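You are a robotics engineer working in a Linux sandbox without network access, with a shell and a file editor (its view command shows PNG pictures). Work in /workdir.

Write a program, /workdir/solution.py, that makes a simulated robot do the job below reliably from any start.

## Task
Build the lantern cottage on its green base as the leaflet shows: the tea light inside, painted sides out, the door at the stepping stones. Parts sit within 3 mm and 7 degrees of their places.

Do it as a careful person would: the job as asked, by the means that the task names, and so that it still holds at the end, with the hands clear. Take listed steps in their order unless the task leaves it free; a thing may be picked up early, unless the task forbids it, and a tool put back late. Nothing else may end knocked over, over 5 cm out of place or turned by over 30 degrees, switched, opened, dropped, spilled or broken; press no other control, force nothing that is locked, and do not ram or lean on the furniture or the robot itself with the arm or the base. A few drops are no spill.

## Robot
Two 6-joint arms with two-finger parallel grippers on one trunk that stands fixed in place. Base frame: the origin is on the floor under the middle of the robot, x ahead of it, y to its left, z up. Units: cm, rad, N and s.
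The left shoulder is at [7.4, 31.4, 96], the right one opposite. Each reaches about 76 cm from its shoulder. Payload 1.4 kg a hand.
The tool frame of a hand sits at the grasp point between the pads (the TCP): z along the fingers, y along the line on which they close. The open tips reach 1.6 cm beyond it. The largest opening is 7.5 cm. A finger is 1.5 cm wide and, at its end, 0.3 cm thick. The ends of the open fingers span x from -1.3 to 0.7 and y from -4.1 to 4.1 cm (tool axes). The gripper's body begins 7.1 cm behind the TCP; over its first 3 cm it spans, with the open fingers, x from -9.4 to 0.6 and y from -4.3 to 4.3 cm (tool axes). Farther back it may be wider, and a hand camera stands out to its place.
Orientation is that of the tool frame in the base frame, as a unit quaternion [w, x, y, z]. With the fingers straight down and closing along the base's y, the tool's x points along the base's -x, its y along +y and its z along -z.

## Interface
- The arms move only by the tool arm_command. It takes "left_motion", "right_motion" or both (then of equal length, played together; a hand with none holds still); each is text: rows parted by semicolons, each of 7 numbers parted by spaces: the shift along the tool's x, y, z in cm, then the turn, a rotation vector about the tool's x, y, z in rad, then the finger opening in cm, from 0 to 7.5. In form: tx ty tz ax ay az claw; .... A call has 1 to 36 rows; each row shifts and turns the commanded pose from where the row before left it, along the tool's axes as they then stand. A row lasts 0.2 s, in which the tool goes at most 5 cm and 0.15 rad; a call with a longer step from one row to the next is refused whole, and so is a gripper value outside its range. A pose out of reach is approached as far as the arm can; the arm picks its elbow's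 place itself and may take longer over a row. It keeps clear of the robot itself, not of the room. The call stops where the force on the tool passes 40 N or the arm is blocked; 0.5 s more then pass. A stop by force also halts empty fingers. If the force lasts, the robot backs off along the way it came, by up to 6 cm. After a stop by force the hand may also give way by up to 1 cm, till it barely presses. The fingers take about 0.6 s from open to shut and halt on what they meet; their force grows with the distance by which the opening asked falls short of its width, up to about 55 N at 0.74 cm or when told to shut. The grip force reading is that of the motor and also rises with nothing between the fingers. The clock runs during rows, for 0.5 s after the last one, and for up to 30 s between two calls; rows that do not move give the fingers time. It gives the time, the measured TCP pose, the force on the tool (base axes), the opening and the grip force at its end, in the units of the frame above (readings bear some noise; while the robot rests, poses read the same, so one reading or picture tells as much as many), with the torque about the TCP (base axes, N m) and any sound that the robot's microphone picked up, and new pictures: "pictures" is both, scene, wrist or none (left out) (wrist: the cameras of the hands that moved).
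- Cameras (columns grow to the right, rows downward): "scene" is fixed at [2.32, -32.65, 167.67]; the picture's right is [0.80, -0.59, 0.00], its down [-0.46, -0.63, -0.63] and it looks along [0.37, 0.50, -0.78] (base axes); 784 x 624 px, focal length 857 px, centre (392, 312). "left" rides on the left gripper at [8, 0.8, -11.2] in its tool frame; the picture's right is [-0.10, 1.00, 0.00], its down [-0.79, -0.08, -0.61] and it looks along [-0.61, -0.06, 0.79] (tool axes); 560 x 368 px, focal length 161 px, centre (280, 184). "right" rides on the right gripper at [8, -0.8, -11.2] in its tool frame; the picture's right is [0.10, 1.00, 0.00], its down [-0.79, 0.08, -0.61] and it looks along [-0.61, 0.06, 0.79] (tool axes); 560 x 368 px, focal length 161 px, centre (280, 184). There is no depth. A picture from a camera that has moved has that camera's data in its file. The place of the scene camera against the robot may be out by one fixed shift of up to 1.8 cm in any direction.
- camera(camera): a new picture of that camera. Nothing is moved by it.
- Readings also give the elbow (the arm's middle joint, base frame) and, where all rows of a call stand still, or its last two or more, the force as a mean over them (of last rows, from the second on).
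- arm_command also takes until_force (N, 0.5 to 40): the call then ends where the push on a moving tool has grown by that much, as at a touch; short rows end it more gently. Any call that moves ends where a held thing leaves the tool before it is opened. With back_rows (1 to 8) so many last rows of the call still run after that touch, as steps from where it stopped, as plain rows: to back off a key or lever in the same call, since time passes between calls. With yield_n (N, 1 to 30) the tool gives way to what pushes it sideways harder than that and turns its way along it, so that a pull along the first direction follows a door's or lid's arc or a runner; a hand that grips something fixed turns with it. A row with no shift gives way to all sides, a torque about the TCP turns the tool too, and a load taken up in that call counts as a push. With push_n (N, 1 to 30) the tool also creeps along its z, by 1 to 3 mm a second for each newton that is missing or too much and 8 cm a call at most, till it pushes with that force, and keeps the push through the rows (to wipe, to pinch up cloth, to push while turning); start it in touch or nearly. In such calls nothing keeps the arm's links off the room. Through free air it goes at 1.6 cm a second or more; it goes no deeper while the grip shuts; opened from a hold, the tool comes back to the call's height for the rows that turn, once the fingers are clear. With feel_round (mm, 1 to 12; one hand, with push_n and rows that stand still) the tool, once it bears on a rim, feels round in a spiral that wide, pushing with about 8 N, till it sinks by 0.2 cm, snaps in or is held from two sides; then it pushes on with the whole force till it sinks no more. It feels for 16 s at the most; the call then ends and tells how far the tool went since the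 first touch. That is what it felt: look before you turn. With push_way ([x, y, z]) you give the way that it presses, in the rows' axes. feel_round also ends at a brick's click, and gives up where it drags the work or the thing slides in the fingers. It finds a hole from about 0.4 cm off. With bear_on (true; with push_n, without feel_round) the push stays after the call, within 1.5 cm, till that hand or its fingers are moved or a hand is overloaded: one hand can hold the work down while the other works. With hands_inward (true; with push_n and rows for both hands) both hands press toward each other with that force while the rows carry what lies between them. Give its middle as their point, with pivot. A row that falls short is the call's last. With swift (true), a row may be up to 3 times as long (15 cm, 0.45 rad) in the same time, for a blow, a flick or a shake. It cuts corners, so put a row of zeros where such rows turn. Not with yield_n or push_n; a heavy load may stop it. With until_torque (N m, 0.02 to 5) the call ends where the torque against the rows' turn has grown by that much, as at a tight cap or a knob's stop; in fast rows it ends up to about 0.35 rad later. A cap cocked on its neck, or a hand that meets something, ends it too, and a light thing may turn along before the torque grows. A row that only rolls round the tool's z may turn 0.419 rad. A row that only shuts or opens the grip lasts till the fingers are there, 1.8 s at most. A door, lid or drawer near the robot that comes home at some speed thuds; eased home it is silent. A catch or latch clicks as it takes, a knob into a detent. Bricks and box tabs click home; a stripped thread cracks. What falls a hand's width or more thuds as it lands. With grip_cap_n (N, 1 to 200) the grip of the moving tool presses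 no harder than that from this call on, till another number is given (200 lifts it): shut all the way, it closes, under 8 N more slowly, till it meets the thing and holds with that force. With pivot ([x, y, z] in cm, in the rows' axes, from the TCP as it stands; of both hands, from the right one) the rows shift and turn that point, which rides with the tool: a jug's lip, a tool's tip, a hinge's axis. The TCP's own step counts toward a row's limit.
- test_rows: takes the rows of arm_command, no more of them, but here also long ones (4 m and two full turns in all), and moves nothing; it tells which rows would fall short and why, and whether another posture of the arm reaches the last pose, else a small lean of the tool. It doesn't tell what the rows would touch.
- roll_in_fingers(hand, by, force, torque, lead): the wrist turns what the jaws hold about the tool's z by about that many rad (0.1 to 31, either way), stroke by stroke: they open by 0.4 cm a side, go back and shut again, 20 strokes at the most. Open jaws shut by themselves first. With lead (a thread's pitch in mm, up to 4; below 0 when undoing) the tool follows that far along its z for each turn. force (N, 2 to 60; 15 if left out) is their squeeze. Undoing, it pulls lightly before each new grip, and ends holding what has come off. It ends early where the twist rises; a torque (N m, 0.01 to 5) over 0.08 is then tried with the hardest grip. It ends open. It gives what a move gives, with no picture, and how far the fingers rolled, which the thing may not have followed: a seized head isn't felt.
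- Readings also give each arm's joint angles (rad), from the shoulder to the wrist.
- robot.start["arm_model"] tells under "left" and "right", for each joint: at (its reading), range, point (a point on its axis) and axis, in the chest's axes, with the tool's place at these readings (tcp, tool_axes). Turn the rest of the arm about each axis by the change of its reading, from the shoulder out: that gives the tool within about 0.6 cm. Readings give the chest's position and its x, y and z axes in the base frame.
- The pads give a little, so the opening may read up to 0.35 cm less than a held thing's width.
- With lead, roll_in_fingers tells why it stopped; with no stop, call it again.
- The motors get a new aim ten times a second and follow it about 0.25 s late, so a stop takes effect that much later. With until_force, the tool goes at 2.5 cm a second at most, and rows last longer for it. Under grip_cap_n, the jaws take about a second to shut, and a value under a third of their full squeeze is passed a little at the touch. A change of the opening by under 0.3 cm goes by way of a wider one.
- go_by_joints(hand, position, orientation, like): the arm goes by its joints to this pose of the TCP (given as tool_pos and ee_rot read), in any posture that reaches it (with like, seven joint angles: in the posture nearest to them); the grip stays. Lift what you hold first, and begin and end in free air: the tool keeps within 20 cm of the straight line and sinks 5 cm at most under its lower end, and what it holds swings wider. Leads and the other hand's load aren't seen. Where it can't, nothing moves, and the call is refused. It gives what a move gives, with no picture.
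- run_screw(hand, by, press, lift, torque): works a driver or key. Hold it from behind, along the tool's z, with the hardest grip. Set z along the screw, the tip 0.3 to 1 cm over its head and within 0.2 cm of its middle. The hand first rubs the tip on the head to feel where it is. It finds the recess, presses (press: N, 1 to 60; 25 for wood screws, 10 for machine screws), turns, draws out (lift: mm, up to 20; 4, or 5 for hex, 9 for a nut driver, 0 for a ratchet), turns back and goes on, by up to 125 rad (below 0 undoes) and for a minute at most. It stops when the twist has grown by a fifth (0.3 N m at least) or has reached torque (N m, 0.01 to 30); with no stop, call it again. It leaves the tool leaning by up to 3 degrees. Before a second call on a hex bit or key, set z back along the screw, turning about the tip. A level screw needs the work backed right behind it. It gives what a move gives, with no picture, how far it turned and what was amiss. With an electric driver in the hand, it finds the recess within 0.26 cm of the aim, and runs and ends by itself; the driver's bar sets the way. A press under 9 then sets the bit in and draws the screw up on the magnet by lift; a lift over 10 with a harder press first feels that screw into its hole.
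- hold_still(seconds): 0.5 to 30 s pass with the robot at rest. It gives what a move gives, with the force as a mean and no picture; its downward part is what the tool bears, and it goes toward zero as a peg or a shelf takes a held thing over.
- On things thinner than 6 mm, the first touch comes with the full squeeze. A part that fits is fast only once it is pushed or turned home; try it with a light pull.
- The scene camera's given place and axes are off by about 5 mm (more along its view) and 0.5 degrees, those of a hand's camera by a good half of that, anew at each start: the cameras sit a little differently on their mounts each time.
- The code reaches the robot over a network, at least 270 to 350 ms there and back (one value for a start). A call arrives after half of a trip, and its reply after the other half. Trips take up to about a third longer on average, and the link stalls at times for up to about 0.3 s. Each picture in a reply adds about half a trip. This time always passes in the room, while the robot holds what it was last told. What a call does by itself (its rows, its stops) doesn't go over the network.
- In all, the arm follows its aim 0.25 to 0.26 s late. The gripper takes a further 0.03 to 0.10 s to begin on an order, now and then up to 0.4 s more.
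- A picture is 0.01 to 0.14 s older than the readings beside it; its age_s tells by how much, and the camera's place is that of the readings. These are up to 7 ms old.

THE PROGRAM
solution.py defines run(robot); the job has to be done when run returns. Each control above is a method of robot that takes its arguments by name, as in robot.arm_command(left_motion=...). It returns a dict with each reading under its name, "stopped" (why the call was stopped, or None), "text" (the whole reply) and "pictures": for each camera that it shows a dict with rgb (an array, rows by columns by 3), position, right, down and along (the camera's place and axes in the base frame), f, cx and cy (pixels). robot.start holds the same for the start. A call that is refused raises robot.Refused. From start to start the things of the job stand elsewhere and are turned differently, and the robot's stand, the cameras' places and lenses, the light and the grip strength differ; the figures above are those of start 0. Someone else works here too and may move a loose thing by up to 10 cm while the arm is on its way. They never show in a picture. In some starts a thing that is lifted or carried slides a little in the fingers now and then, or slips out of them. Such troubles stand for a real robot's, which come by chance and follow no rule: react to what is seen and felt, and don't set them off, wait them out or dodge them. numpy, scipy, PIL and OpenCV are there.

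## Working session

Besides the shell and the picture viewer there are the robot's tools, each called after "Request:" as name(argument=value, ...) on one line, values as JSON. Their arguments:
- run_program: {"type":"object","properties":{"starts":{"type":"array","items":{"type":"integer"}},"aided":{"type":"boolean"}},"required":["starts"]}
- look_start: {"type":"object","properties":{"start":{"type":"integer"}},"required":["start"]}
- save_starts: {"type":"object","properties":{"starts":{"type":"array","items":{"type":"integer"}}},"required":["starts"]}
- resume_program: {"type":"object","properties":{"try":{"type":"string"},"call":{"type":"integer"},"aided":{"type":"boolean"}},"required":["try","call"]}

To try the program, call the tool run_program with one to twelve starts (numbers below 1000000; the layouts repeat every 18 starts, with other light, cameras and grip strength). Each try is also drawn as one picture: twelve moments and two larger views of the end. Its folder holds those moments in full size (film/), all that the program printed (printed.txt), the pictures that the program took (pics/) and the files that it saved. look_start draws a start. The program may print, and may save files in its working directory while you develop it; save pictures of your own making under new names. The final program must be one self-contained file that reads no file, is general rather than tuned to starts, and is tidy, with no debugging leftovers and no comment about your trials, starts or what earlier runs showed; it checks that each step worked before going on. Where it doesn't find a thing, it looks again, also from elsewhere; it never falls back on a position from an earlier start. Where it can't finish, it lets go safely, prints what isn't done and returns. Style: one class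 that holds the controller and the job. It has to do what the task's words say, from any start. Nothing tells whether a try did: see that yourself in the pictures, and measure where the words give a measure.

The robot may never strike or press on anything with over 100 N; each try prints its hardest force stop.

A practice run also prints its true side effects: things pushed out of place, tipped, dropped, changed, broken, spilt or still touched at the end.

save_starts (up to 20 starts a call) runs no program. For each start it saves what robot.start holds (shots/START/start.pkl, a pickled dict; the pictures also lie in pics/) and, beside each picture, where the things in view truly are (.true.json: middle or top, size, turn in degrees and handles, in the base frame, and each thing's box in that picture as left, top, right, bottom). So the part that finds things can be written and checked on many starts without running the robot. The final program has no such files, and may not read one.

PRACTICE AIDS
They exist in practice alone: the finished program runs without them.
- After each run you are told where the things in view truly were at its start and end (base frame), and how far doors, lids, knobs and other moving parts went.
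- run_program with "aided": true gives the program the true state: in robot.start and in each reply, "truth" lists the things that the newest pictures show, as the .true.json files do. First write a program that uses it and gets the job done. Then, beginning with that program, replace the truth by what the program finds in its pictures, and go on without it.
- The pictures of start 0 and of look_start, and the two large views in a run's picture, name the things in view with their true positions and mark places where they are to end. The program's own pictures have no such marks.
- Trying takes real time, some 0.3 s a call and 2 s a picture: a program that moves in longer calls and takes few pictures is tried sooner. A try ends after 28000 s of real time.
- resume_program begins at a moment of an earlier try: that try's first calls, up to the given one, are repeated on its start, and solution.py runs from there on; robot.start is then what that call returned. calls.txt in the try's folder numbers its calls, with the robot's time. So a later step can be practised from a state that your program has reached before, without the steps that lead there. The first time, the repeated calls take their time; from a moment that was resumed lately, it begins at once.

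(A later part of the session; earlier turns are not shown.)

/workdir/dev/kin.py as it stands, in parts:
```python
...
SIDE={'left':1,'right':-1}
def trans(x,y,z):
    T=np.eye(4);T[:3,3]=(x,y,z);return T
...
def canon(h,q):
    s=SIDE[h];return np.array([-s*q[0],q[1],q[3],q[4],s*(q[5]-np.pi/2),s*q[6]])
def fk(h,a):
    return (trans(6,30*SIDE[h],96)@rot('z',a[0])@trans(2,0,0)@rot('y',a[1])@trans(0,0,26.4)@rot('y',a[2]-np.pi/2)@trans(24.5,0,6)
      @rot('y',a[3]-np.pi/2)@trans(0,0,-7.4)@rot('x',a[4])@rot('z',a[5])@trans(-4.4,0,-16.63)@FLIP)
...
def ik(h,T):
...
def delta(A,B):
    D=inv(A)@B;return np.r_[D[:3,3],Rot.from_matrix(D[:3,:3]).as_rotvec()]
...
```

```bash
cd /workdir; cat > tmp/b3.py <<'E'
import sys,time;sys.path.insert(0,'dev')
from util import *
from scipy.optimize import least_squares
Gh,fits=pickle.load(open('tmp/b2.pkl','rb'))
L=pickle.load(open('runs/003_start4/log.pkl','rb'))
for h in SIDE:
    F=[f for f in fits if f[0]==h and f[1] not in (81,)]
    def res(x,sag):
        out=[]
        for _,i,T0,T,sc,q in F:
            a=ik(h,T0)[0] if i not in(82,83) else canon(h,q);Tm=fk(h,a+x[:6])@trans(*x[6:9]);d=delta(Tm,T);d[:3]=T[:3,3]-Tm[:3,3];out.append(d*[1,1,1,57.3/3,57.3/3,57.3/3])
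        return np.r_[np.ravel(out),x[:6]*.1,x[6:9]*.05]
    r=least_squares(res,np.zeros(9),args=(0,),loss='soft_l1',f_scale=.1);print(h,np.degrees(r.x[:6]),r.x[6:]);R=r.fun[:-9].reshape(-1,6)*[1,1,1,3,3,3]
    for f,e in zip(F,R): print(f[1],e,L[f[1]][3]['pictures'][h]['age_s'])
print(L[81][3]['pictures']['left']['age_s'],L[81][3]['text'])
cv2.imwrite('tmp/a.png',np.hstack([cv2.imread('tmp/o81.png'),cv2.imread('tmp/o96.png')[:,200:900]]))
E
python3 tmp/b3.py
```

```text
left [-1.17  1.23 -1.09  1.75  2.38 -4.39] [-0.15 -0.21 -0.14]
80 [ 0.34  0.19  0.1  -0.31  0.22  0.15] 0.02
82 [ 0.28  0.69  0.22 -0.65 -0.46 -0.22] 0.038
83 [ 1.21 -0.02  0.7  -2.01 -0.02 -0.1 ] 0.026
84 [ 0.16  0.11  0.02 -0.18  0.05  0.18] 0.045
85 [ 0.27 -0.04  0.01  0.08 -0.02  0.06] 0.022
86 [ 0.33  0.2   0.01 -0.32  0.16 -0.03] 0.02
87 [ 0.04 -0.01 -0.09 -0.2   0.08  0.1 ] 0.018
88 [ 0.15 -0.06  0.01 -0.05  0.08  0.14] 0.025
89 [ 0.05 -0.08 -0.    0.05  0.18  0.12] 0.022
90 [ 0.02 -0.1  -0.06  0.    0.28  0.1 ] 0.033
91 [-0.06 -0.59 -0.05 -0.12  0.01  0.23] 0.021
92 [ 0.04  0.36  0.06 -1.9  -0.75 -0.43] 0.04
93 [-0.07 -0.25 -0.16  0.13  0.3  -0.06] 0.028
94 [-0.04 -0.27 -0.09 -0.01  0.3  -0.08] 0.016
95 [ 0.16 -0.2   0.06  0.12  0.36 -0.46] 0.047
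96 [-0.03 -0.72 -0.02 -0.82  0.6   0.06] 0.033
97 [-0.1  -0.31 -0.22  0.34 -0.09 -0.1 ] 0.031
right [ 0.9   0.36 -0.35  0.5  -2.55  1.34] [ 0.01  0.13 -0.02]
98 [ 0.02  0.1   0.05 -0.29 -0.2  -0.01] 0.048
99 [-0.07  0.22  0.06 -0.3  -0.07 -0.08] 0.026
100 [ 0.13  0.12 -0.02  0.15 -0.74  0.32] 0.047
101 [-0.04 -0.08  0.04 -0.    0.23 -0.02] 0.031
102 [-0.01 -0.09  0.04 -0.1   0.24  0.12] 0.042
103 [-0.01 -0.03  0.01 -0.01  0.07  0.1 ] 0.023
104 [ 0.03 -0.04  0.04  0.15 -0.05 -0.08] 0.034
105 [-0.12 -0.03 -0.12  1.13 -0.7  -0.12] 0.035
106 [ 0.02 -0.03 -0.03  0.34 -0.06 -0.  ] 0.03
107 [-0.03  0.09 -0.07  0.33 -0.13 -0.13] 0.04
108 [ 0.03 -0.02 -0.06  0.31 -0.18 -0.01] 0.028
0.04 time_s: 89.6
left_tool_pos: [54.35, 9.58, 83.86]
left_ee_rot: [0.097, -0.001, 0.995, -0.004]
left_wrist_force: [-1.6, -0.2, 1.0]
left_moment: [0.0, -0.04, 0.0]
left_gripper_width: 7.51
left_grasp_force: 0.0
left_joint angles: [0.389, 1.276, 0.0, 0.349, 1.332, 1.637, 0.386]
left_elbow: [31.21, 19.69, 103.7]
right_tool_pos: [26.52, -45.77, 95.72]
right_ee_rot: [-0.003, 0.001, 1.0, -0.005]
right_wrist_force: [-0.5, -0.7, -0.1]
right_moment: [0.0, -0.01, 0.02]
right_gripper_width: 7.51
right_grasp_force: 0.0
right_joint angles: [-0.559, 0.089, 0.0, 1.824, 1.227, 1.581, -0.557]
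right_elbow: [9.7, -32.29, 122.31]
left joints allow a turn about the tool's z of: [0.0, -1.571]
chest position: [0.01, -0.01, 96.0]
chest axes: [[1.0, 0.0, 0.0], [0.0, 1.0, 0.0], [0.0, 0.0, 1.0]]
```

View /workdir/tmp/a.png

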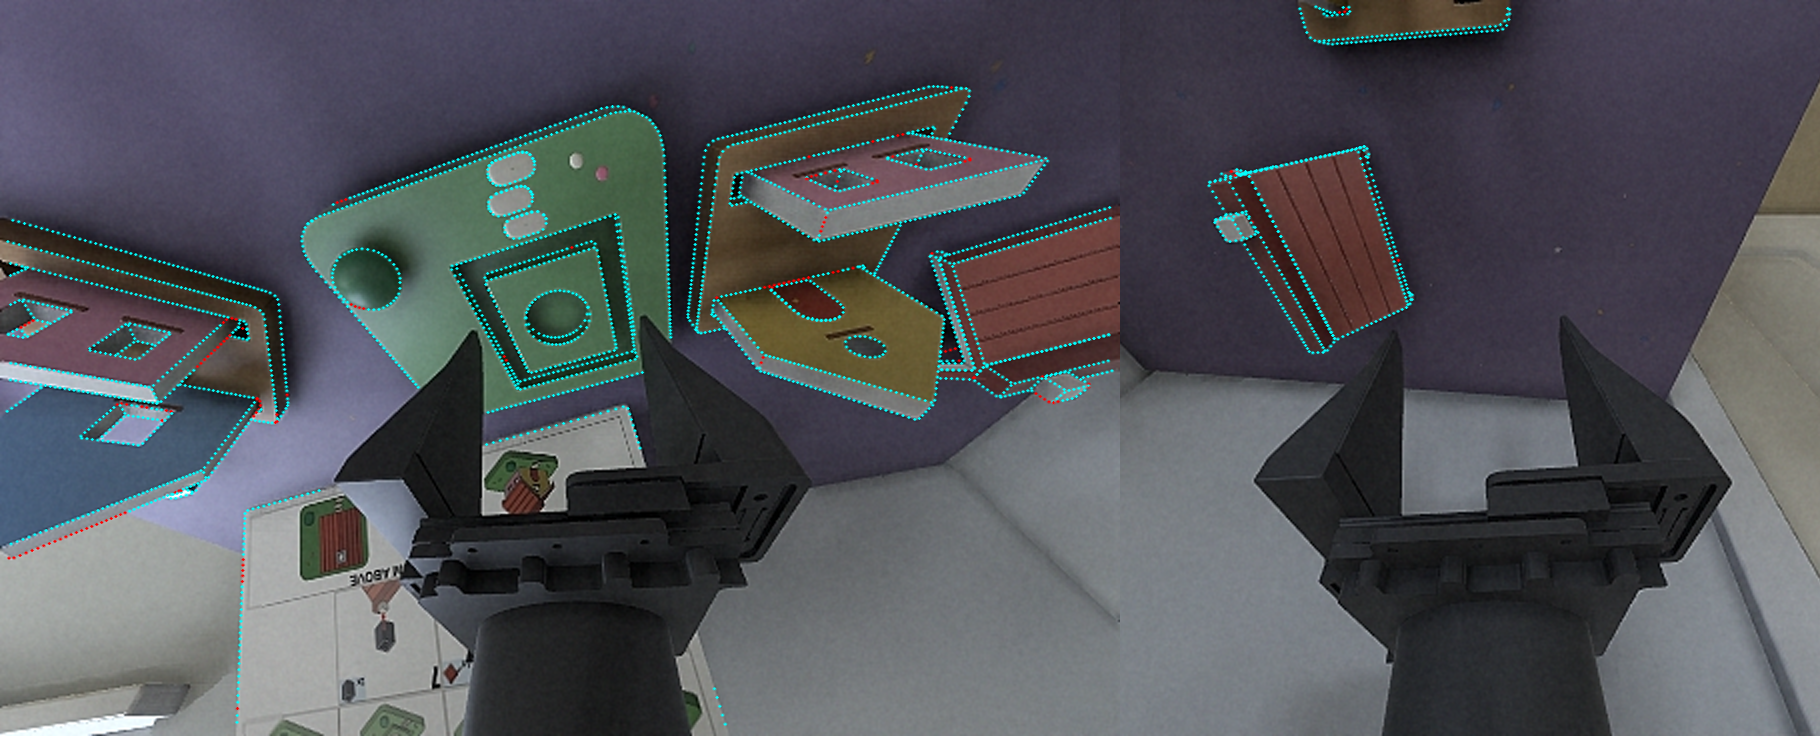

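```bash
cd /workdir; cat > tmp/b4.py <<'E'
import sys,time;sys.path.insert(0,'dev')
from util import *
Gh,fits=pickle.load(open('tmp/b2.pkl','rb'))
L=pickle.load(open('runs/003_start4/log.pkl','rb'))
for h,i,T0,T,sc,q in fits[54:]:
    a=canon(h,q);b,m=ik(h,T);print(h,i,np.degrees(a).round(),'dq',np.degrees(b-a),'slack %.1f'%m,'fk-read',delta(T0,fk(h,a))[:3],'Rw',np.degrees(Rot.from_matrix(T[:3,:3]@T0[:3,:3].T).as_rotvec()))
E
python3 tmp/b4.py
```

```text
left 80 [-25.  55.  41.  70.   6.  24.] dq [-1.09  4.43 -7.71  5.44  2.6  -4.6 ] slack 0.7 fk-read [ 0.    0.01 -0.02] Rw [ 4.37  1.   -4.93]
left 81 [-22.  73.  20.  76.   4.  22.] dq [-1.15  3.38 -1.46  4.28  2.75 -4.56] slack 0.0 fk-read [ 0.01  0.01 -0.03] Rw [ 5.58  4.72 -5.24]
left 82 [-27.  77.  21.  78.   0. -32.] dq [-0.71 -3.44  7.5  -2.95  2.6  -4.65] slack 0.4 fk-read [-0.    0.01  0.01] Rw [ 3.19 -0.22 -5.12]
left 83 [-29.  69.  27.  82.  -1. -71.] dq [ -0.89   4.72 -10.02   5.23   2.86  -4.64] slack 0.0 fk-read [ 0.05  0.06 -0.04] Rw [ 2.57 -1.52 -5.37]
left 84 [-18.  50.  53.  76.   1.  72.] dq [-0.9   2.97 -4.53  3.62  2.28 -4.84] slack 2.3 fk-read [-0.    0.02 -0.04] Rw [ 2.96  1.35 -5.73]
left 85 [-18.  45.  77.  57.   1.  87.] dq [-0.95  2.24 -3.41  2.92  2.41 -4.58] slack 6.9 fk-read [0.02 0.05 0.06] Rw [ 2.89  1.09 -5.61]
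left 86 [-28.  42.  63.  71.   4.  37.] dq [-0.93  2.82 -4.18  3.4   2.56 -4.53] slack 3.9 fk-read [0.04 0.01 0.01] Rw [ 3.73  0.93 -5.29]
left 87 [-9. 20. 96. 58.  2. 18.] dq [-1.54  1.84 -1.96  2.24  2.5  -4.07] slack 12.3 fk-read [-0.04  0.01 -0.03] Rw [ 3.25  1.76 -5.41]
left 88 [ -8.  28. 100.  45.   2.  18.] dq [-1.54  1.84 -2.45  2.58  2.46 -4.13] slack 13.3 fk-read [0.02 0.01 0.01] Rw [ 3.15  1.79 -5.42]
left 89 [-7. 28. 89. 52.  3. 16.] dq [-1.48  1.77 -2.36  2.59  2.37 -4.05] slack 10.1 fk-read [ 0.03 -0.01  0.03] Rw [ 3.31  1.95 -5.19]
left 90 [-6. 29. 85. 45.  6. 15.] dq [-1.56  1.92 -2.35  2.7   2.45 -4.17] slack 9.1 fk-read [-0.02  0.01 -0.04] Rw [ 3.98  2.22 -4.54]
left 91 [ 2. 29. 87. 58.  1. 97.] dq [-1.75  1.6  -1.86  2.31  2.4  -3.98] slack 9.6 fk-read [ 0.02 -0.02 -0.03] Rw [ 2.71  2.25 -5.55]
left 92 [-12.  35.  77.  62.   2. -68.] dq [-0.91 -1.28  2.58 -1.43  2.22 -4.32] slack 8.3 fk-read [-0.    0.02 -0.  ] Rw [ 2.62 -0.5  -5.01]
left 93 [14. 24. 93. 37. -2. -5.] dq [-1.81  1.27 -1.36  2.15  2.47 -3.83] slack 11.4 fk-read [0.08 0.03 0.03] Rw [ 3.29  3.01 -4.13]
left 94 [17. 31. 93. 30. -3. -7.] dq [-1.75  1.26 -1.45  2.36  2.66 -3.74] slack 11.3 fk-read [ 0.02 -0.06  0.01] Rw [ 3.31  3.08 -4.05]
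left 95 [ 10.  32.  84.  53.   3. -71.] dq [-1.89  1.4  -1.65  2.36  2.74 -3.15] slack 8.9 fk-read [ 0.05 -0.02 -0.03] Rw [ 2.88  2.92 -4.54]
left 96 [23. 32. 85. 52. -3. 76.] dq [-1.85  2.   -2.76  3.64  2.2  -3.72] slack 9.0 fk-read [0.01 0.04 0.02] Rw [ 1.51  3.59 -5.23]
left 97 [16. 16. 98. 65. -1. -6.] dq [-1.83  1.1  -0.67  1.45  2.04 -3.71] slack 13.1 fk-read [-0.01 -0.02 -0.03] Rw [ 1.49  2.38 -5.44]
right 98 [ 7. 26. 86. 68.  0. -7.] dq [ 1.09  0.26 -0.27  0.36 -2.22  1.17] slack 9.8 fk-read [-0.    0.01 -0.06] Rw [-2.29  0.01  2.28]
right 99 [ 0. 45. 73. 50. -0. -0.] dq [ 1.23 -0.04  0.2   0.27 -2.3   1.12] slack 6.8 fk-read [-0.02  0.01 -0.  ] Rw [-2.5   0.46  1.84]
right 100 [ 3. 49. 71. 59. -0. 56.] dq [ 0.95 -0.12  0.46 -0.39 -2.09  1.04] slack 6.4 fk-read [ 0.02  0.01 -0.02] Rw [-2.01 -0.12  1.92]
right 101 [ 6. 44. 78. 34. -3. -5.] dq [ 1.    0.28 -0.48  0.87 -2.59  1.25] slack 7.8 fk-read [ 0.02 -0.01  0.05] Rw [-2.93  0.52  1.09]
right 102 [ 7. 50. 72. 28. -3. -6.] dq [ 0.93  0.47 -0.66  1.04 -2.46  1.16] slack 6.4 fk-read [-0.06 -0.01 -0.02] Rw [-2.79  0.5   0.76]
right 103 [ 11.  31.  78.  56.  -3. -10.] dq [ 1.08  0.39 -0.35  0.62 -2.65  1.1 ] slack 7.7 fk-read [-0.04  0.   -0.03] Rw [-2.84  0.13  1.47]
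right 104 [ 22.  37.  69.  56.  -7. -20.] dq [ 1.09  0.57 -0.83  0.84 -2.73  1.27] slack 5.6 fk-read [ 0.01 -0.02  0.01] Rw [-3.06 -0.47  1.39]
right 105 [25. 60. 30. 87. -1. 26.] dq [ 1.26 -4.07  8.31 -4.81 -3.32  1.13] slack 1.1 fk-read [-0.05  0.04  0.02] Rw [-2.77 -1.9   2.25]
right 106 [ 29.  39.  71.  64. -21. -77.] dq [ 0.95  0.96 -1.38  1.21 -2.69  1.13] slack 5.9 fk-read [ 0.03 -0.    0.03] Rw [-3.09 -0.23  1.7 ]
right 107 [ 29.  40.  72.  60. -10. -57.] dq [ 1.18  0.9  -1.22  1.16 -2.93  1.08] slack 6.2 fk-read [0.05 0.06 0.03] Rw [-3.12 -0.59  1.88]
right 108 [ 29.  32.  76.  60.  -8. -37.] dq [ 1.22  0.64 -0.68  0.62 -2.89  1.08] slack 7.4 fk-read [-0.02 -0.06  0.01] Rw [-3.08 -0.85  1.67]
```

```bash
cd /workdir && ls -la . dev tmp runs | head -120 && wc -l dev/*.py
```

```text
.:
total 40
drwxr-xr-x  8 agent agent 4096 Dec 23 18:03 .
drwxr-xr-x 22 root  root  4096 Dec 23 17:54 ..
drwxr-xr-x  2 agent agent 4096 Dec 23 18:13 dev
drwxr-xr-x  2 agent agent 4096 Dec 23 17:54 pics
drwxr-xr-x  4 agent agent 4096 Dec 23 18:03 runs
drwxr-xr-x 56 agent agent 4096 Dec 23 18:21 shots
-rw-r--r--  1 agent agent 5697 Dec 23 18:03 solution.py
drwxr-xr-x  3 agent agent 4096 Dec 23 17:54 start0
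drwxr-xr-x  2 agent agent 4096 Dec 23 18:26 tmp

dev:
total 48
drwxr-xr-x 2 agent agent  4096 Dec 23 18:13 .
drwxr-xr-x 8 agent agent  4096 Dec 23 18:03 ..
-rw-r--r-- 1 agent agent  1745 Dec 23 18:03 e1.py
-rw-r--r-- 1 agent agent  4534 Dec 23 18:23 geo.py
-rw-r--r-- 1 agent agent  2094 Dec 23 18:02 kin.py
-rw-r--r-- 1 agent agent  1858 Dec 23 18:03 rig.py
-rw-r--r-- 1 agent agent  1250 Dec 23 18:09 util.py
-rw-r--r-- 1 agent agent 10838 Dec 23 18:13 vis.py

runs:
total 16
drwxr-xr-x 4 agent agent 4096 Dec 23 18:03 .
drwxr-xr-x 8 agent agent 4096 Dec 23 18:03 ..
drwxr-xr-x 3 agent agent 4096 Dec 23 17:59 002_start1
drwxr-xr-x 4 agent agent 4096 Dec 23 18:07 003_start4

tmp:
total 80128
drwxr-xr-x 2 agent agent    4096 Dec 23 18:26 .
drwxr-xr-x 8 agent agent    4096 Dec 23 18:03 ..
-rw-r--r-- 1 agent agent 1625539 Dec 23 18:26 a.png
-rw-r--r-- 1 agent agent 1198774 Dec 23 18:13 b.png
-rw-r--r-- 1 agent agent    1831 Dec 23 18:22 b1.py
-rw-r--r-- 1 agent agent   34447 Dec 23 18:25 b2.pkl
-rw-r--r-- 1 agent agent    3350 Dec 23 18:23 b2.py
-rw-r--r-- 1 agent agent     954 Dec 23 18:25 b3.py
-rw-r--r-- 1 agent agent     386 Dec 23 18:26 b4.py
-rw-r--r-- 1 agent agent     534 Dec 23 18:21 c1.py
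-rw-r--r-- 1 agent agent     654 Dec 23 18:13 f1.py
-rw-r--r-- 1 agent agent    1130 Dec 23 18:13 g1.py
-rw-r--r-- 1 agent agent    1039 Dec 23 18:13 g2.py
-rw-r--r-- 1 agent agent  580685 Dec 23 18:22 h0.png
-rw-r--r-- 1 agent agent  515023 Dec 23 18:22 h3.png
-rw-r--r-- 1 agent agent     750 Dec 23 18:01 k0.py
-rw-r--r-- 1 agent agent     737 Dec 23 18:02 k1.py
-rw-r--r-- 1 agent agent 2380709 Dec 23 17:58 leaf1.png
-rw-r--r-- 1 agent agent 2438354 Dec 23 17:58 leaf12.png
-rw-r--r-- 1 agent agent 3911693 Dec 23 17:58 m0.png
-rw-r--r-- 1 agent agent 3768628 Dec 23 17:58 m1.png
-rw-r--r-- 1 agent agent 3882857 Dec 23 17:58 m2.png
-rw-r--r-- 1 agent agent  744063 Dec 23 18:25 o100.png
-rw-r--r-- 1 agent agent  846296 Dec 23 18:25 o101.png
-rw-r--r-- 1 agent agent  830623 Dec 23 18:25 o102.png
-rw-r--r-- 1 agent agent  837172 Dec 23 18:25 o103.png
-rw-r--r-- 1 agent agent  853605 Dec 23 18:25 o104.png
-rw-r--r-- 1 agent agent  823834 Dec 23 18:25 o105.png
-rw-r--r-- 1 agent agent  937046 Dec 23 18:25 o106.png
-rw-r--r-- 1 agent agent  914546 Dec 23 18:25 o107.png
-rw-r--r-- 1 agent agent  798560 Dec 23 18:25 o108.png
-rw-r--r-- 1 agent agent 1033203 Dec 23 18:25 o80.png
-rw-r--r-- 1 agent agent 1047958 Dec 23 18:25 o81.png
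-rw-r--r-- 1 agent agent 1029529 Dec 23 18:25 o82.png
-rw-r--r-- 1 agent agent 1063749 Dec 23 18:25 o83.png
-rw-r--r-- 1 agent agent  994774 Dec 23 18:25 o84.png
-rw-r--r-- 1 agent agent  978485 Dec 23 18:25 o85.png
-rw-r--r-- 1 agent agent  956165 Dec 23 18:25 o86.png
-rw-r--r-- 1 agent agent  966845 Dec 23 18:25 o87.png
-rw-r--r-- 1 agent agent  939478 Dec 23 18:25 o88.png
-rw-r--r-- 1 agent agent  986808 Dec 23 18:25 o89.png
-rw-r--r-- 1 agent agent 1004679 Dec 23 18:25 o90.png
-rw-r--r-- 1 agent agent  919085 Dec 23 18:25 o91.png
-rw-r--r-- 1 agent agent 1050840 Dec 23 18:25 o92.png
-rw-r--r-- 1 agent agent  989774 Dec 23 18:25 o93.png
-rw-r--r-- 1 agent agent  966989 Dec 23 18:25 o94.png
-rw-r--r-- 1 agent agent  930736 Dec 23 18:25 o95.png
-rw-r--r-- 1 agent agent  878180 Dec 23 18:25 o96.png
-rw-r--r-- 1 agent agent  984223 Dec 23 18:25 o97.png
-rw-r--r-- 1 agent agent  819180 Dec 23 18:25 o98.png
-rw-r--r-- 1 agent agent  846890 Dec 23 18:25 o99.png
-rw-r--r-- 1 agent agent 1947630 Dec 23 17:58 parts1.png
-rw-r--r-- 1 agent agent     606 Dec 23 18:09 r1.py
-rw-r--r-- 1 agent agent    1247 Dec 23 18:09 r2.py
-rw-r--r-- 1 agent agent 4191396 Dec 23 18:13 s0.png
-rw-r--r-- 1 agent agent 4107899 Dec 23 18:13 s1.png
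-rw-r--r-- 1 agent agent 4314668 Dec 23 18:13 s12.png
-rw-r--r-- 1 agent agent 3812027 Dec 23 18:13 s6.png
-rw-r--r-- 1 agent agent     723 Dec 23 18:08 v1.py
-rw-r--r-- 1 agent agent 6578839 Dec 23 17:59 w.png
-rw-r--r-- 1 agent agent 5838350 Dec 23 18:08 w0.png
-rw-r--r-- 1 agent agent 3796721 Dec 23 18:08 w1.png
   27 dev/e1.py
   54 dev/geo.py
   38 dev/kin.py
   34 dev/rig.py
   25 dev/util.py
  168 dev/vis.py
  346 total
```

```bash
cd /workdir && cat dev/kin.py dev/rig.py dev/e1.py
```

```text
import numpy as np
from scipy.spatial.transform import Rotation as Rot
np.set_printoptions(precision=2,suppress=True,linewidth=170)
SIDE={'left':1,'right':-1}
def trans(x,y,z):
    T=np.eye(4);T[:3,3]=(x,y,z);return T
def rot(axis,a):
    T=np.eye(4);c,s=np.cos(a),np.sin(a);i,j={'x':(1,2),'y':(2,0),'z':(0,1)}[axis]
    T[i,i]=T[j,j]=c;T[i,j]=-s;T[j,i]=s;return T
def inv(T):
    U=np.eye(4);U[:3,:3]=T[:3,:3].T;U[:3,3]=-U[:3,:3]@T[:3,3];return U
FLIP=np.diag([-1.,1,-1,1])
def canon(h,q):
    s=SIDE[h];return np.array([-s*q[0],q[1],q[3],q[4],s*(q[5]-np.pi/2),s*q[6]])
def fk(h,a):
    return (trans(6,30*SIDE[h],96)@rot('z',a[0])@trans(2,0,0)@rot('y',a[1])@trans(0,0,26.4)@rot('y',a[2]-np.pi/2)@trans(24.5,0,6)
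      @rot('y',a[3]-np.pi/2)@trans(0,0,-7.4)@rot('x',a[4])@rot('z',a[5])@trans(-4.4,0,-16.63)@FLIP)
L1,L2,BEND=26.4,np.hypot(24.5,6),np.arctan2(6,24.5)
def ik(h,T):
    T=np.asarray(T);R=T[...,:3,:3];p=T[...,:3,3]
    w=p-4.4*R[...,0]-16.63*R[...,2]-np.array([6,30*SIDE[h],96])
    a0=np.arctan2(w[...,1],w[...,0]);c,s=np.cos(a0),np.sin(a0)
    z=R[...,2];zr=c*z[...,0]+s*z[...,1];zt=-s*z[...,0]+c*z[...,1]
    a5=np.arcsin(np.clip(zt,-1,1));pitch=np.arctan2(-z[...,2],zr)
    r=np.hypot(w[...,0],w[...,1])-2-7.4*np.cos(pitch);u=w[...,2]+7.4*np.sin(pitch)
    d=np.hypot(r,u);e=np.arccos(np.clip((d*d-L1*L1-L2*L2)/(2*L1*L2),-1,1))
    q1=np.arctan2(r,u)-np.arctan2(L2*np.sin(e),L1+L2*np.cos(e));q3=e+BEND;q4=pitch-q1-q3+np.pi/2
    fwd=np.stack([c*np.sin(pitch),s*np.sin(pitch),np.cos(pitch)],-1)
    a6=np.arctan2((fwd*-R[...,1]).sum(-1),(fwd*-R[...,0]).sum(-1))
    return np.stack([a0,q1,q3,q4,a5,a6],-1),L1+L2-d
def pose(r,h):
    T=np.eye(4);q=r[h+'_ee_rot'];T[:3,:3]=Rot.from_quat([*q[1:],q[0]]).as_matrix();T[:3,3]=r[h+'_tool_pos'];return T
def down(x,y,z,yaw=0,tilt=0,roll=0):
    return trans(x,y,z)@rot('z',np.radians(yaw))@rot('x',np.radians(roll))@rot('y',-np.radians(tilt))@FLIP
def delta(A,B):
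    D=inv(A)@B;return np.r_[D[:3,3],Rot.from_matrix(D[:3,:3]).as_rotvec()]
def step(d):
    T=np.eye(4);T[:3,3]=d[:3];T[:3,:3]=Rot.from_rotvec(d[3:6]).as_matrix();return T
import pickle,time
class Rig:
    def __init__(s,robot):
        s.r=robot;s.last=robot.start;s.log=[]
        s.cmd={h:pose(robot.start,h) for h in SIDE};s.grip={h:robot.start[h+'_gripper_width'] for h in SIDE}
        for h in SIDE: s.grip[h]=min(7.5,s.grip[h])
        s.log.append(('start',None,dict(s.cmd),robot.start))
    def send(s,h,Ts,grip=None,tag='',**kw):
        if grip is not None: s.grip[h]=grip
        while Ts:
            rows=[]
            for T in Ts[:36]:
                d=np.round(delta(s.cmd[h],T),5);s.cmd[h]=s.cmd[h]@step(d);rows.append(' '.join('%.5f'%v for v in d)+' %.2f'%s.grip[h])
            Ts=Ts[36:]
            s.last=s.r.arm_command(**{h+'_motion':';'.join(rows)},**kw)
            s.log.append((tag,h,dict(s.cmd),s.last))
        return s.last
    def line(s,h,B,v=3.,w=.12,A=None):
        A=s.cmd[h] if A is None else A;d=delta(A,B);n=int(max(1,np.ceil(np.linalg.norm(d[:3])/v-1e-9),np.ceil(np.linalg.norm(d[3:])/w-1e-9)))
        return [A@step(d*(i+1)/n) for i in range(n)]
    def joints(s,h,B,v=3.,w=.12):
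        a=ik(h,s.cmd[h])[0];b,m=ik(h,B)
        if m<0 or b[3]>1.536 or abs(b[5])>2.06: print('UNREACHABLE',b,m)
        for n in range(1,200):
            Ts=[s.cmd[h]]+[fk(h,a+(b-a)*(i+1)/n) for i in range(n)]
            ds=np.array([delta(Ts[i],Ts[i+1]) for i in range(n)])
            if np.linalg.norm(ds[:,:3],axis=1).max()<v and np.linalg.norm(ds[:,3:],axis=1).max()<w: return Ts[1:]
    def report(s,h,tag=''):
        M=pose(s.last,h);C=s.cmd[h]
        print(tag,'t',s.last['time_s'],'pos',M[:3,3],'err',M[:3,3]-C[:3,3],'dq mrad',np.round(1000*(ik(h,M)[0]-ik(h,C)[0])),'F',s.last[h+'_wrist_force'],s.last['stopped'] or '')
    def pic(s,c,tag=''):
        r=s.r.camera(camera=c);s.log.append((tag,c,dict(s.cmd),r));return r
    def save(s,n='log.pkl'):
        pickle.dump(s.log,open(n,'wb'))
def run(robot):
    g=Rig(robot);h='left'
    print(robot.start.keys());print(robot.start.get('truth'))
    try:
        for i in range(3):
            g.send(h,[g.cmd[h]]*2);g.report(h,'still')
        print(g.last['text'])
        T=down(42,10,92,0,10)
        g.send(h,g.joints(h,T));g.report(h,'go')
        for i in range(2):
            g.send(h,[g.cmd[h]]*2);g.report(h,'still')
        for ax in range(3):
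            for sg in [1,1,1,1,1,1,-1,-1,-1,-1,-1,-1,-1,-1,-1,-1,-1,-1,1,1,1,1,1,1]:
                d=np.zeros(3);d[ax]=.2*sg
                g.send(h,[trans(*d)@g.cmd[h]]);g.report(h,'ax%d %d'%(ax,sg))
        r=g.pic('left');print(r['text']);print(r.keys())
        for x,y,z,yaw,tilt,roll in [(52,9,90,0,15,0),(56,9,84,0,10,0),(54,8,82,-60,0,0),(52,8,86,-110,0,-5),(50,12,90,45,0,0),(48,12,84,60,0,0),(44,9,92,0,5,0),
             (42,25,92,0,5,0),(44,25,85,0,5,0),(48,25,90,0,10,0),(53,25,91,0,20,0),(52,27,91,90,0,-5),(52,25,91,-90,0,5),(54,40,92,0,25,0),(56,42,87,0,25,0),(54,42,90,-70,0,10),(54,42,90,90,0,-10),(40,40,94,0,0,0)]:
            g.send(h,g.joints(h,down(x,y,z,yaw,tilt,roll)),pictures='wrist',tag='view');g.report(h,'view')
        h='right'
        for x,y,z,yaw,tilt,roll in [(40,-25,92,0,0,0),(52,-30,84,0,12,0),(50,-31,82,60,0,0),(56,-25,84,0,25,0),(60,-24,82,0,30,0),(48,-22,92,0,15,0),(50,-13,92,0,20,0),(50,-12,92,60,0,0),(46,-10,90,-40,20,0),(44,-8,88,-20,10,0),(42,-10,92,0,10,0)]:
            g.send(h,g.joints(h,down(x,y,z,yaw,tilt,roll)),pictures='wrist',tag='view');g.report(h,'view')
        for w in [5,3,1.2,0]:
            g.send(h,[g.cmd[h]]*5,grip=w,pictures='wrist',tag='grip');print(g.last[h+'_gripper_width'],g.last[h+'_grasp_force'])
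        g.pic('scene')
    finally:
        g.save()
```

```bash
cd /workdir && cat dev/vis.py
```

```text
import cv2
from kin import *
MATS=['table','green','groove','bush','white','roof','ridge','pink','yellow','blue','wood','slot','grey','hole','flame','door','sill','dark','paper','any']
M={m:i for i,m in enumerate(MATS)}
class Piece:
    """convex solid lofted through rings"""
    def __init__(s,rings,mat,caps=None,cuts=(),seen=True):
        V=np.array(rings,float);k,n=V.shape[:2];s.V=V.reshape(-1,3);s.cuts=list(cuts);c=s.V.mean(0)
        F=[[i*n+j,i*n+(j+1)%n,(i+1)*n+(j+1)%n,(i+1)*n+j] for i in range(k-1) for j in range(n)]+[list(range(n)),list(range((k-1)*n,k*n))]
        N=[];ed={}
        for fi,f in enumerate(F):
            P=s.V[f];v=np.cross(P,np.roll(P,-1,0)).sum(0);v/=np.linalg.norm(v)
            N.append(v if v@(P.mean(0)-c)>0 else -v)
            for a,b in zip(f,f[1:]+f[:1]): ed.setdefault((min(a,b),max(a,b)),[]).append(fi)
        s.N=np.array(N);s.D=np.array([(s.V[f]@v).max() for f,v in zip(F,N)])
        s.mat=np.array([M[mat]]*(len(F)-2)+[M[m] for m in (caps or (mat,mat))])
        s.E=s.V[np.array(list(ed))];s.EN=s.N[np.array(list(ed.values()))];s.seen=seen
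        s.c=c;s.r=np.linalg.norm(s.V-c,axis=1).max()
    def span(s,o,d,grow=0.):
        den=d@s.N.T;den[np.abs(den)<1e-9]=1e-9
        t=(s.D+grow-s.N@o)/den
        lo=np.where(den<0,t,-1e9);hi=np.where(den>0,t,1e9);i=lo.argmax(1);j=hi.argmin(1);k=np.arange(len(d))
        return lo[k,i],hi[k,j],i,j
    def cast(s,o,d):
        a,b,i,_=s.span(o,d);n=s.N[i];m=s.mat[i]
        for c in s.cuts:
            p,q,_,j=c.span(o,d,1e-3);k=(p<=a)&(a<q)
            a=np.where(k,q,a);n[k]=-c.N[j[k]];m[k]=c.mat[j[k]]
        return np.where((a<b)&(a>0),a,np.inf),n,m
def near(o,d,c,r):
    v=c-o;q=v@v-r*r
    return np.arange(len(d)) if q<=0 else np.nonzero(d@v>np.sqrt(q))[0]
class Model:
    def __init__(s,pieces):
        s.pieces=pieces;al=[q for p in pieces if p.seen for q in [p]+p.cuts]
        s.E=np.concatenate([p.E for p in al]+[np.zeros((0,2,3))]);s.EN=np.concatenate([p.EN for p in al]+[np.zeros((0,2,3))])
        s.smooth=(s.EN[:,0]*s.EN[:,1]).sum(1)>.8
        s.V=np.concatenate([p.V for p in pieces]);s.c=(s.V.min(0)+s.V.max(0))/2;s.r=np.linalg.norm(s.V-s.c,axis=1).max()
def upright(poly,z0,z1,mat,**k): return Piece([[(x,y,z) for x,y in poly] for z in (z0,z1)],mat,**k)
def facing(poly,y0,y1,mat,**k): return Piece([[(x,y,z) for x,z in poly] for y in (y0,y1)],mat,**k)
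def rect(w,h,x=0,y=0): return [(x-w/2,y-h/2),(x+w/2,y-h/2),(x+w/2,y+h/2),(x-w/2,y+h/2)]
def ring(r,x=0,y=0,n=24): return [(x+r*np.cos(a),y+r*np.sin(a)) for a in np.arange(n)*2*np.pi/n]
def rounded(w,h,r,x=0,y=0,n=5):
    return [(cx+r*np.cos(a),cy+r*np.sin(a)) for k,(cx,cy) in enumerate(rect(w-2*r,h-2*r,x,y)) for a in (k+2+np.linspace(0,1,n))*np.pi/2]
def egg(r,h,x,y,z,mat,n=12): return Piece([[(u,v,z-h*np.cos(a)) for u,v in ring(r*np.sin(a),x,y,n)] for a in np.linspace(.25,np.pi-.25,7)],mat)

class Node:
    def __init__(s,name,T,sigma=None,parent=None,model=None):
        s.name,s.parent,s.model=name,parent,model;s.set(T,sigma)
    def set(s,T,sigma=None):
        s.T=T.copy();s.T0=T.copy()
        s.cov=None if sigma is None else np.diag(np.r_[sigma[:3],np.radians(sigma[3:])]**2)
    def world(s): return s.T if s.parent is None else s.parent.world()@s.T
    def chain(s): return [s]+(s.parent.chain() if s.parent else [])
def apply(T,X): return X@T[:3,:3].T+T[:3,3]
def logc(c): return np.log(np.maximum(c,0)+8.)
class View:
    def __init__(s,pic,node,bodies):
        s.node,s.bodies=node,bodies;s.f=pic['f'];s.c=np.array([pic['cx']-.5,pic['cy']-.5]);s.rgb=pic['rgb'];s.img=pic['rgb'].astype(np.float32);s.h,s.w=s.img.shape[:2]
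    def project(s,Y): return Y[...,:2]/np.maximum(Y[...,2:],1e-3)*s.f+s.c
    def rays(s,u):
        d=np.c_[(u-s.c)/s.f,np.ones(len(u))];return d/np.linalg.norm(d,axis=1,keepdims=True)
    def cast(s,u,bodies=None):
        C=s.node.world();d=s.rays(u);dw=d@C[:3,:3].T
        t=np.where(dw[:,2]<-.05,(74-C[2,3])/np.minimum(dw[:,2],-.05),1e4);n=np.tile([0.,0,1],(len(u),1));m=np.where(t<1e4,M['table'],M['any']);who=np.full(len(u),-1)
        for bi,b in enumerate(s.bodies if bodies is None else bodies):
            W=b.world();L=inv(W)@C;o=L[:3,3];k=near(np.zeros(3),d,apply(inv(L),b.model.c),b.model.r)
            if not len(k): continue
            dl=d[k]@L[:3,:3].T
            for p in b.model.pieces:
                j=near(o,dl,p.c,p.r)
                if not len(j): continue
                tt,nn,mm=p.cast(o,dl[j]);i=k[j];g=tt<t[i];i=i[g]
                t[i]=tt[g];n[i]=nn[g]@W[:3,:3].T;m[i]=mm[g];who[i]=bi
        return t,n,m,who
    def sample(s,u):
        u=u.astype(np.float32);sh=u.shape[:-1];u=u.reshape(sh[0],-1,2)
        return cv2.remap(s.img,u[...,0],u[...,1],cv2.INTER_LINEAR,borderMode=cv2.BORDER_REPLICATE).reshape(*sh,3)
    def edges(s,which=None,gap=2.5):
        Ci=inv(s.node.world());out=[]
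        for bi,b in enumerate(s.bodies):
            if (which is not None and b not in which) or not len(b.model.E): continue
            L=Ci@b.world();o=inv(L)[:3,3];mo=b.model
            front=np.einsum('ekj,ej->ek',mo.EN,o-mo.E[:,0])>0
            Y=apply(L,mo.E);U=s.project(Y);ln=np.linalg.norm(U[:,1]-U[:,0],axis=1)
            ok=(~mo.smooth|(front[:,0]!=front[:,1]))&(Y[...,2].min(1)>1)&(ln>.7)
            cnt=np.where(ok,np.clip(np.round(ln/gap),1,60),0).astype(int);e=np.repeat(np.arange(len(ln)),cnt)
            fr=(np.arange(len(e))-np.repeat(np.cumsum(cnt)-cnt,cnt)+.5)/cnt[e]
            X=mo.E[e,0]+fr[:,None]*(mo.E[e,1]-mo.E[e,0]);Yc=apply(L,X);tg=(U[e,1]-U[e,0])/ln[e,None]
            out.append((np.full(len(e),bi),e,fr,X,s.project(Yc),np.c_[-tg[:,1],tg[:,0]],np.linalg.norm(Yc,axis=1),np.minimum(ln[e]/cnt[e]/gap,1)))
        S=dict(zip(['body','edge','frac','X','u','n','t','w'],map(np.concatenate,zip(*out))))
        u=S['u'];S=pick(S,(u>3).all(1)&(u[:,0]<s.w-4)&(u[:,1]<s.h-4))
        S=pick(S,s.cast(S['u'])[0]>S['t']-.04)
        n=len(S['u']);offs=np.array([-2.,-.5,.5,2.])
        t,nn,m,who=s.cast((S['u'][:,None]+offs[:,None]*S['n'][:,None]).reshape(-1,2));t=t.reshape(n,4);nn=nn.reshape(n,4,3);m=m.reshape(n,4);who=who.reshape(n,4)
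        px=S['t']/s.f
        differ=lambda i,j:(m[:,i]!=m[:,j])|((nn[:,i]*nn[:,j]).sum(1)<.8)
        own=(who[:,1:3]==S['body'][:,None])&(np.abs(t[:,1:3]-S['t'][:,None])<.1+6*px[:,None])
        ok=differ(1,2)&own.any(1)
        mine=np.array([b.name.startswith('hand') for b in s.bodies]+[False])
        ok&=mine[S['body']]|~mine[who].any(1)
        S['thin']=np.c_[differ(0,1),differ(2,3)];S['mat']=m;S['nz']=nn[:,:,2]
        return pick(S,ok)
def pick(S,k): return {a:v[k] for a,v in S.items()}

COL=dict(table=(100,88,128),green=(92,138,94),groove=(45,75,48),bush=(42,100,70),white=(185,183,182),roof=(140,68,62),ridge=(110,55,52),pink=(160,95,118),yellow=(150,118,45),blue=(75,105,140),
   wood=(125,90,55),slot=(45,32,22),grey=(120,120,140),hole=(35,33,42),flame=(190,125,45),door=(115,38,30),sill=(75,42,28),dark=(38,38,40),paper=(160,155,150),any=(110,110,110))
MEAN=logc(np.array([COL[m] for m in MATS],float))
def chroma(l): return np.stack([l[...,0]-l[...,1],l[...,2]-l[...,1]],-1)
def misfit(l,m):
    """chroma distance to the material, which gloss may wash out"""
    c=chroma(l);mu=chroma(MEAN[m]);k=np.clip((c*mu).sum(-1)/((mu*mu).sum(-1)+1e-4),.55,1.35)
    d=((c-k[...,None]*mu)**2).sum(-1)/.11**2+((l.mean(-1)-MEAN[m].mean(-1))/.6)**2
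    return np.where(m==M['any'],3.,d)
def measure(v,S,reach,K=3):
    st=.5;o=np.arange(-reach-2,reach+2.01,st);tg=np.c_[S['n'][:,1],-S['n'][:,0]]
    P=sum(v.sample(S['u'][:,None]+o[:,None]*S['n'][:,None]+a*tg[:,None]) for a in (-.9,0,.9))/3
    g=np.linalg.norm((P[:,2:]-P[:,:-2])*2+np.pad(P[:,4:]-P[:,:-4],((0,0),(1,1),(0,0))),axis=2)[:,3:-3]/4
    A=logc((P[:,:-8]+P[:,1:-7])/2);B=logc((P[:,8:]+P[:,7:-1])/2);o=o[4:-4]
    m=S['mat'][:,:,None]
    fa=np.minimum(misfit(A,m[:,0]),misfit(A,m[:,1]));fb=np.minimum(misfit(B,m[:,3]),misfit(B,m[:,2]))
    con=np.linalg.norm(A-B,axis=2)
    want=(MEAN[S['mat'][:,2]]-MEAN[S['mat'][:,1]]);wc=chroma(want);got=B-A
    turn=((chroma(got)*wc[:,None]).sum(-1)+.15*got.mean(-1)*want.mean(-1)[:,None])/((wc*wc).sum(-1)+.15*want.mean(-1)**2+.02)[:,None]
    size=((wc*wc).sum(-1)+.15*want.mean(-1)**2);size=(size/(size+.02))[:,None]
    q=(.1+np.exp(-fa/4))*(.1+np.exp(-fb/4))*con**2/(con**2+.25**2)*g*g/(g*g+25)*(1-size+size*np.clip(turn*2.5,.02,1))
    pk=np.zeros_like(g,bool);pk[:,1:-1]=(g[:,1:-1]>g[:,:-2])&(g[:,1:-1]>=g[:,2:])
    q=np.where(pk,q,0);j=np.clip(np.argsort(-q,1)[:,:K],1,len(o)-2);i=np.arange(len(q))[:,None]
    a,b,c=g[i,j-1],g[i,j],g[i,j+1]
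    S['off']=o[j]+st*np.clip((a-c)/np.minimum(2*(a-2*b+c),-1e-6),-.5,.5);S['q']=q[i,j]
    S['w']=S['w']*np.where(S['thin'].any(1),.25,1)
    return S
def linearise(v,S,col,n):
    C=v.node.world();Xw=np.zeros((len(S['u']),3));ids=np.unique(S['body'])
    for bi in ids: k=S['body']==bi;Xw[k]=apply(v.bodies[bi].world(),S['X'][k])
    Y=apply(inv(C),Xw);r=((v.project(Y)-S['u'])*S['n']).sum(1)
    G=(np.c_[S['n'],-(S['n']*Y[:,:2]).sum(1)/Y[:,2]]*v.f/Y[:,2:])@C[:3,:3].T
    J=np.zeros((len(r),n))
    def add(node,k,sg):
        if node in col:
            W=node.world();g=G[k]@W[:3,:3];J[k,col[node]:col[node]+6]+=sg*np.c_[g,np.cross(apply(inv(W),Xw[k]),g)]
    for bi in ids:
        for nd in v.bodies[bi].chain(): add(nd,S['body']==bi,1)
    for nd in v.node.chain(): add(nd,slice(None),-1)
    return r,J
def weigh(S,r,sig):
    d=r[:,None]-S['off'];p=S['q']*np.exp(-.5*(d/sig)**2);tot=p.sum(1)
    return (p*d).sum(1)/(tot+1e-12),S['w']*tot/(tot+.04)
def fit(views,free,plan=((6,(3,2,1.4)),(3,(1.2,.8,.6)),(2,(.6,.5,.5))),which=None):
    col={nd:6*i for i,nd in enumerate(free)};n=6*len(free);P=np.zeros((n,n))
    for nd,c in col.items(): P[c:c+6,c:c+6]=np.linalg.inv(nd.cov)
    for reach,sigs in plan:
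        SS=[v.edges(which,2.5 if reach<4 else 4) for v in views];use=[(v,measure(v,S,reach)) for v,S in zip(views,SS) if len(S['u'])]
        for sig in np.repeat(sigs,2):
            H=P.copy();g=P@np.concatenate([delta(nd.T0,nd.T) for nd in free])
            for v,S in use:
                r,J=linearise(v,S,col,n);r,w=weigh(S,r,sig);S['r'],S['hit']=r,w;w=w/max(sig,.7)**2
                H+=J.T@(J*w[:,None]);g+=J.T@(w*r)
            x=-np.linalg.solve(H,g)
            for nd,c in col.items(): nd.T=nd.T@step(x[c:c+6])
    return use,np.linalg.inv(H),col
def draw(v,S,k=3,box=None):
    a=cv2.resize(v.rgb,None,fx=k,fy=k,interpolation=cv2.INTER_CUBIC)
    C=inv(v.node.world())
    for i in range(len(S['u'])):
        u=v.project(apply(C@v.bodies[S['body'][i]].world(),S['X'][i]));h=S['hit'][i]/S['w'][i] if 'hit' in S else 1
        cv2.circle(a,tuple(np.round(((u+.5)*k-.5)*16).astype(int).tolist()),14,(0,255,255) if h>.5 else (255,0,0),-1,cv2.LINE_AA,4)
    return a if box is None else a[box[1]*k:box[3]*k,box[0]*k:box[2]*k]
```

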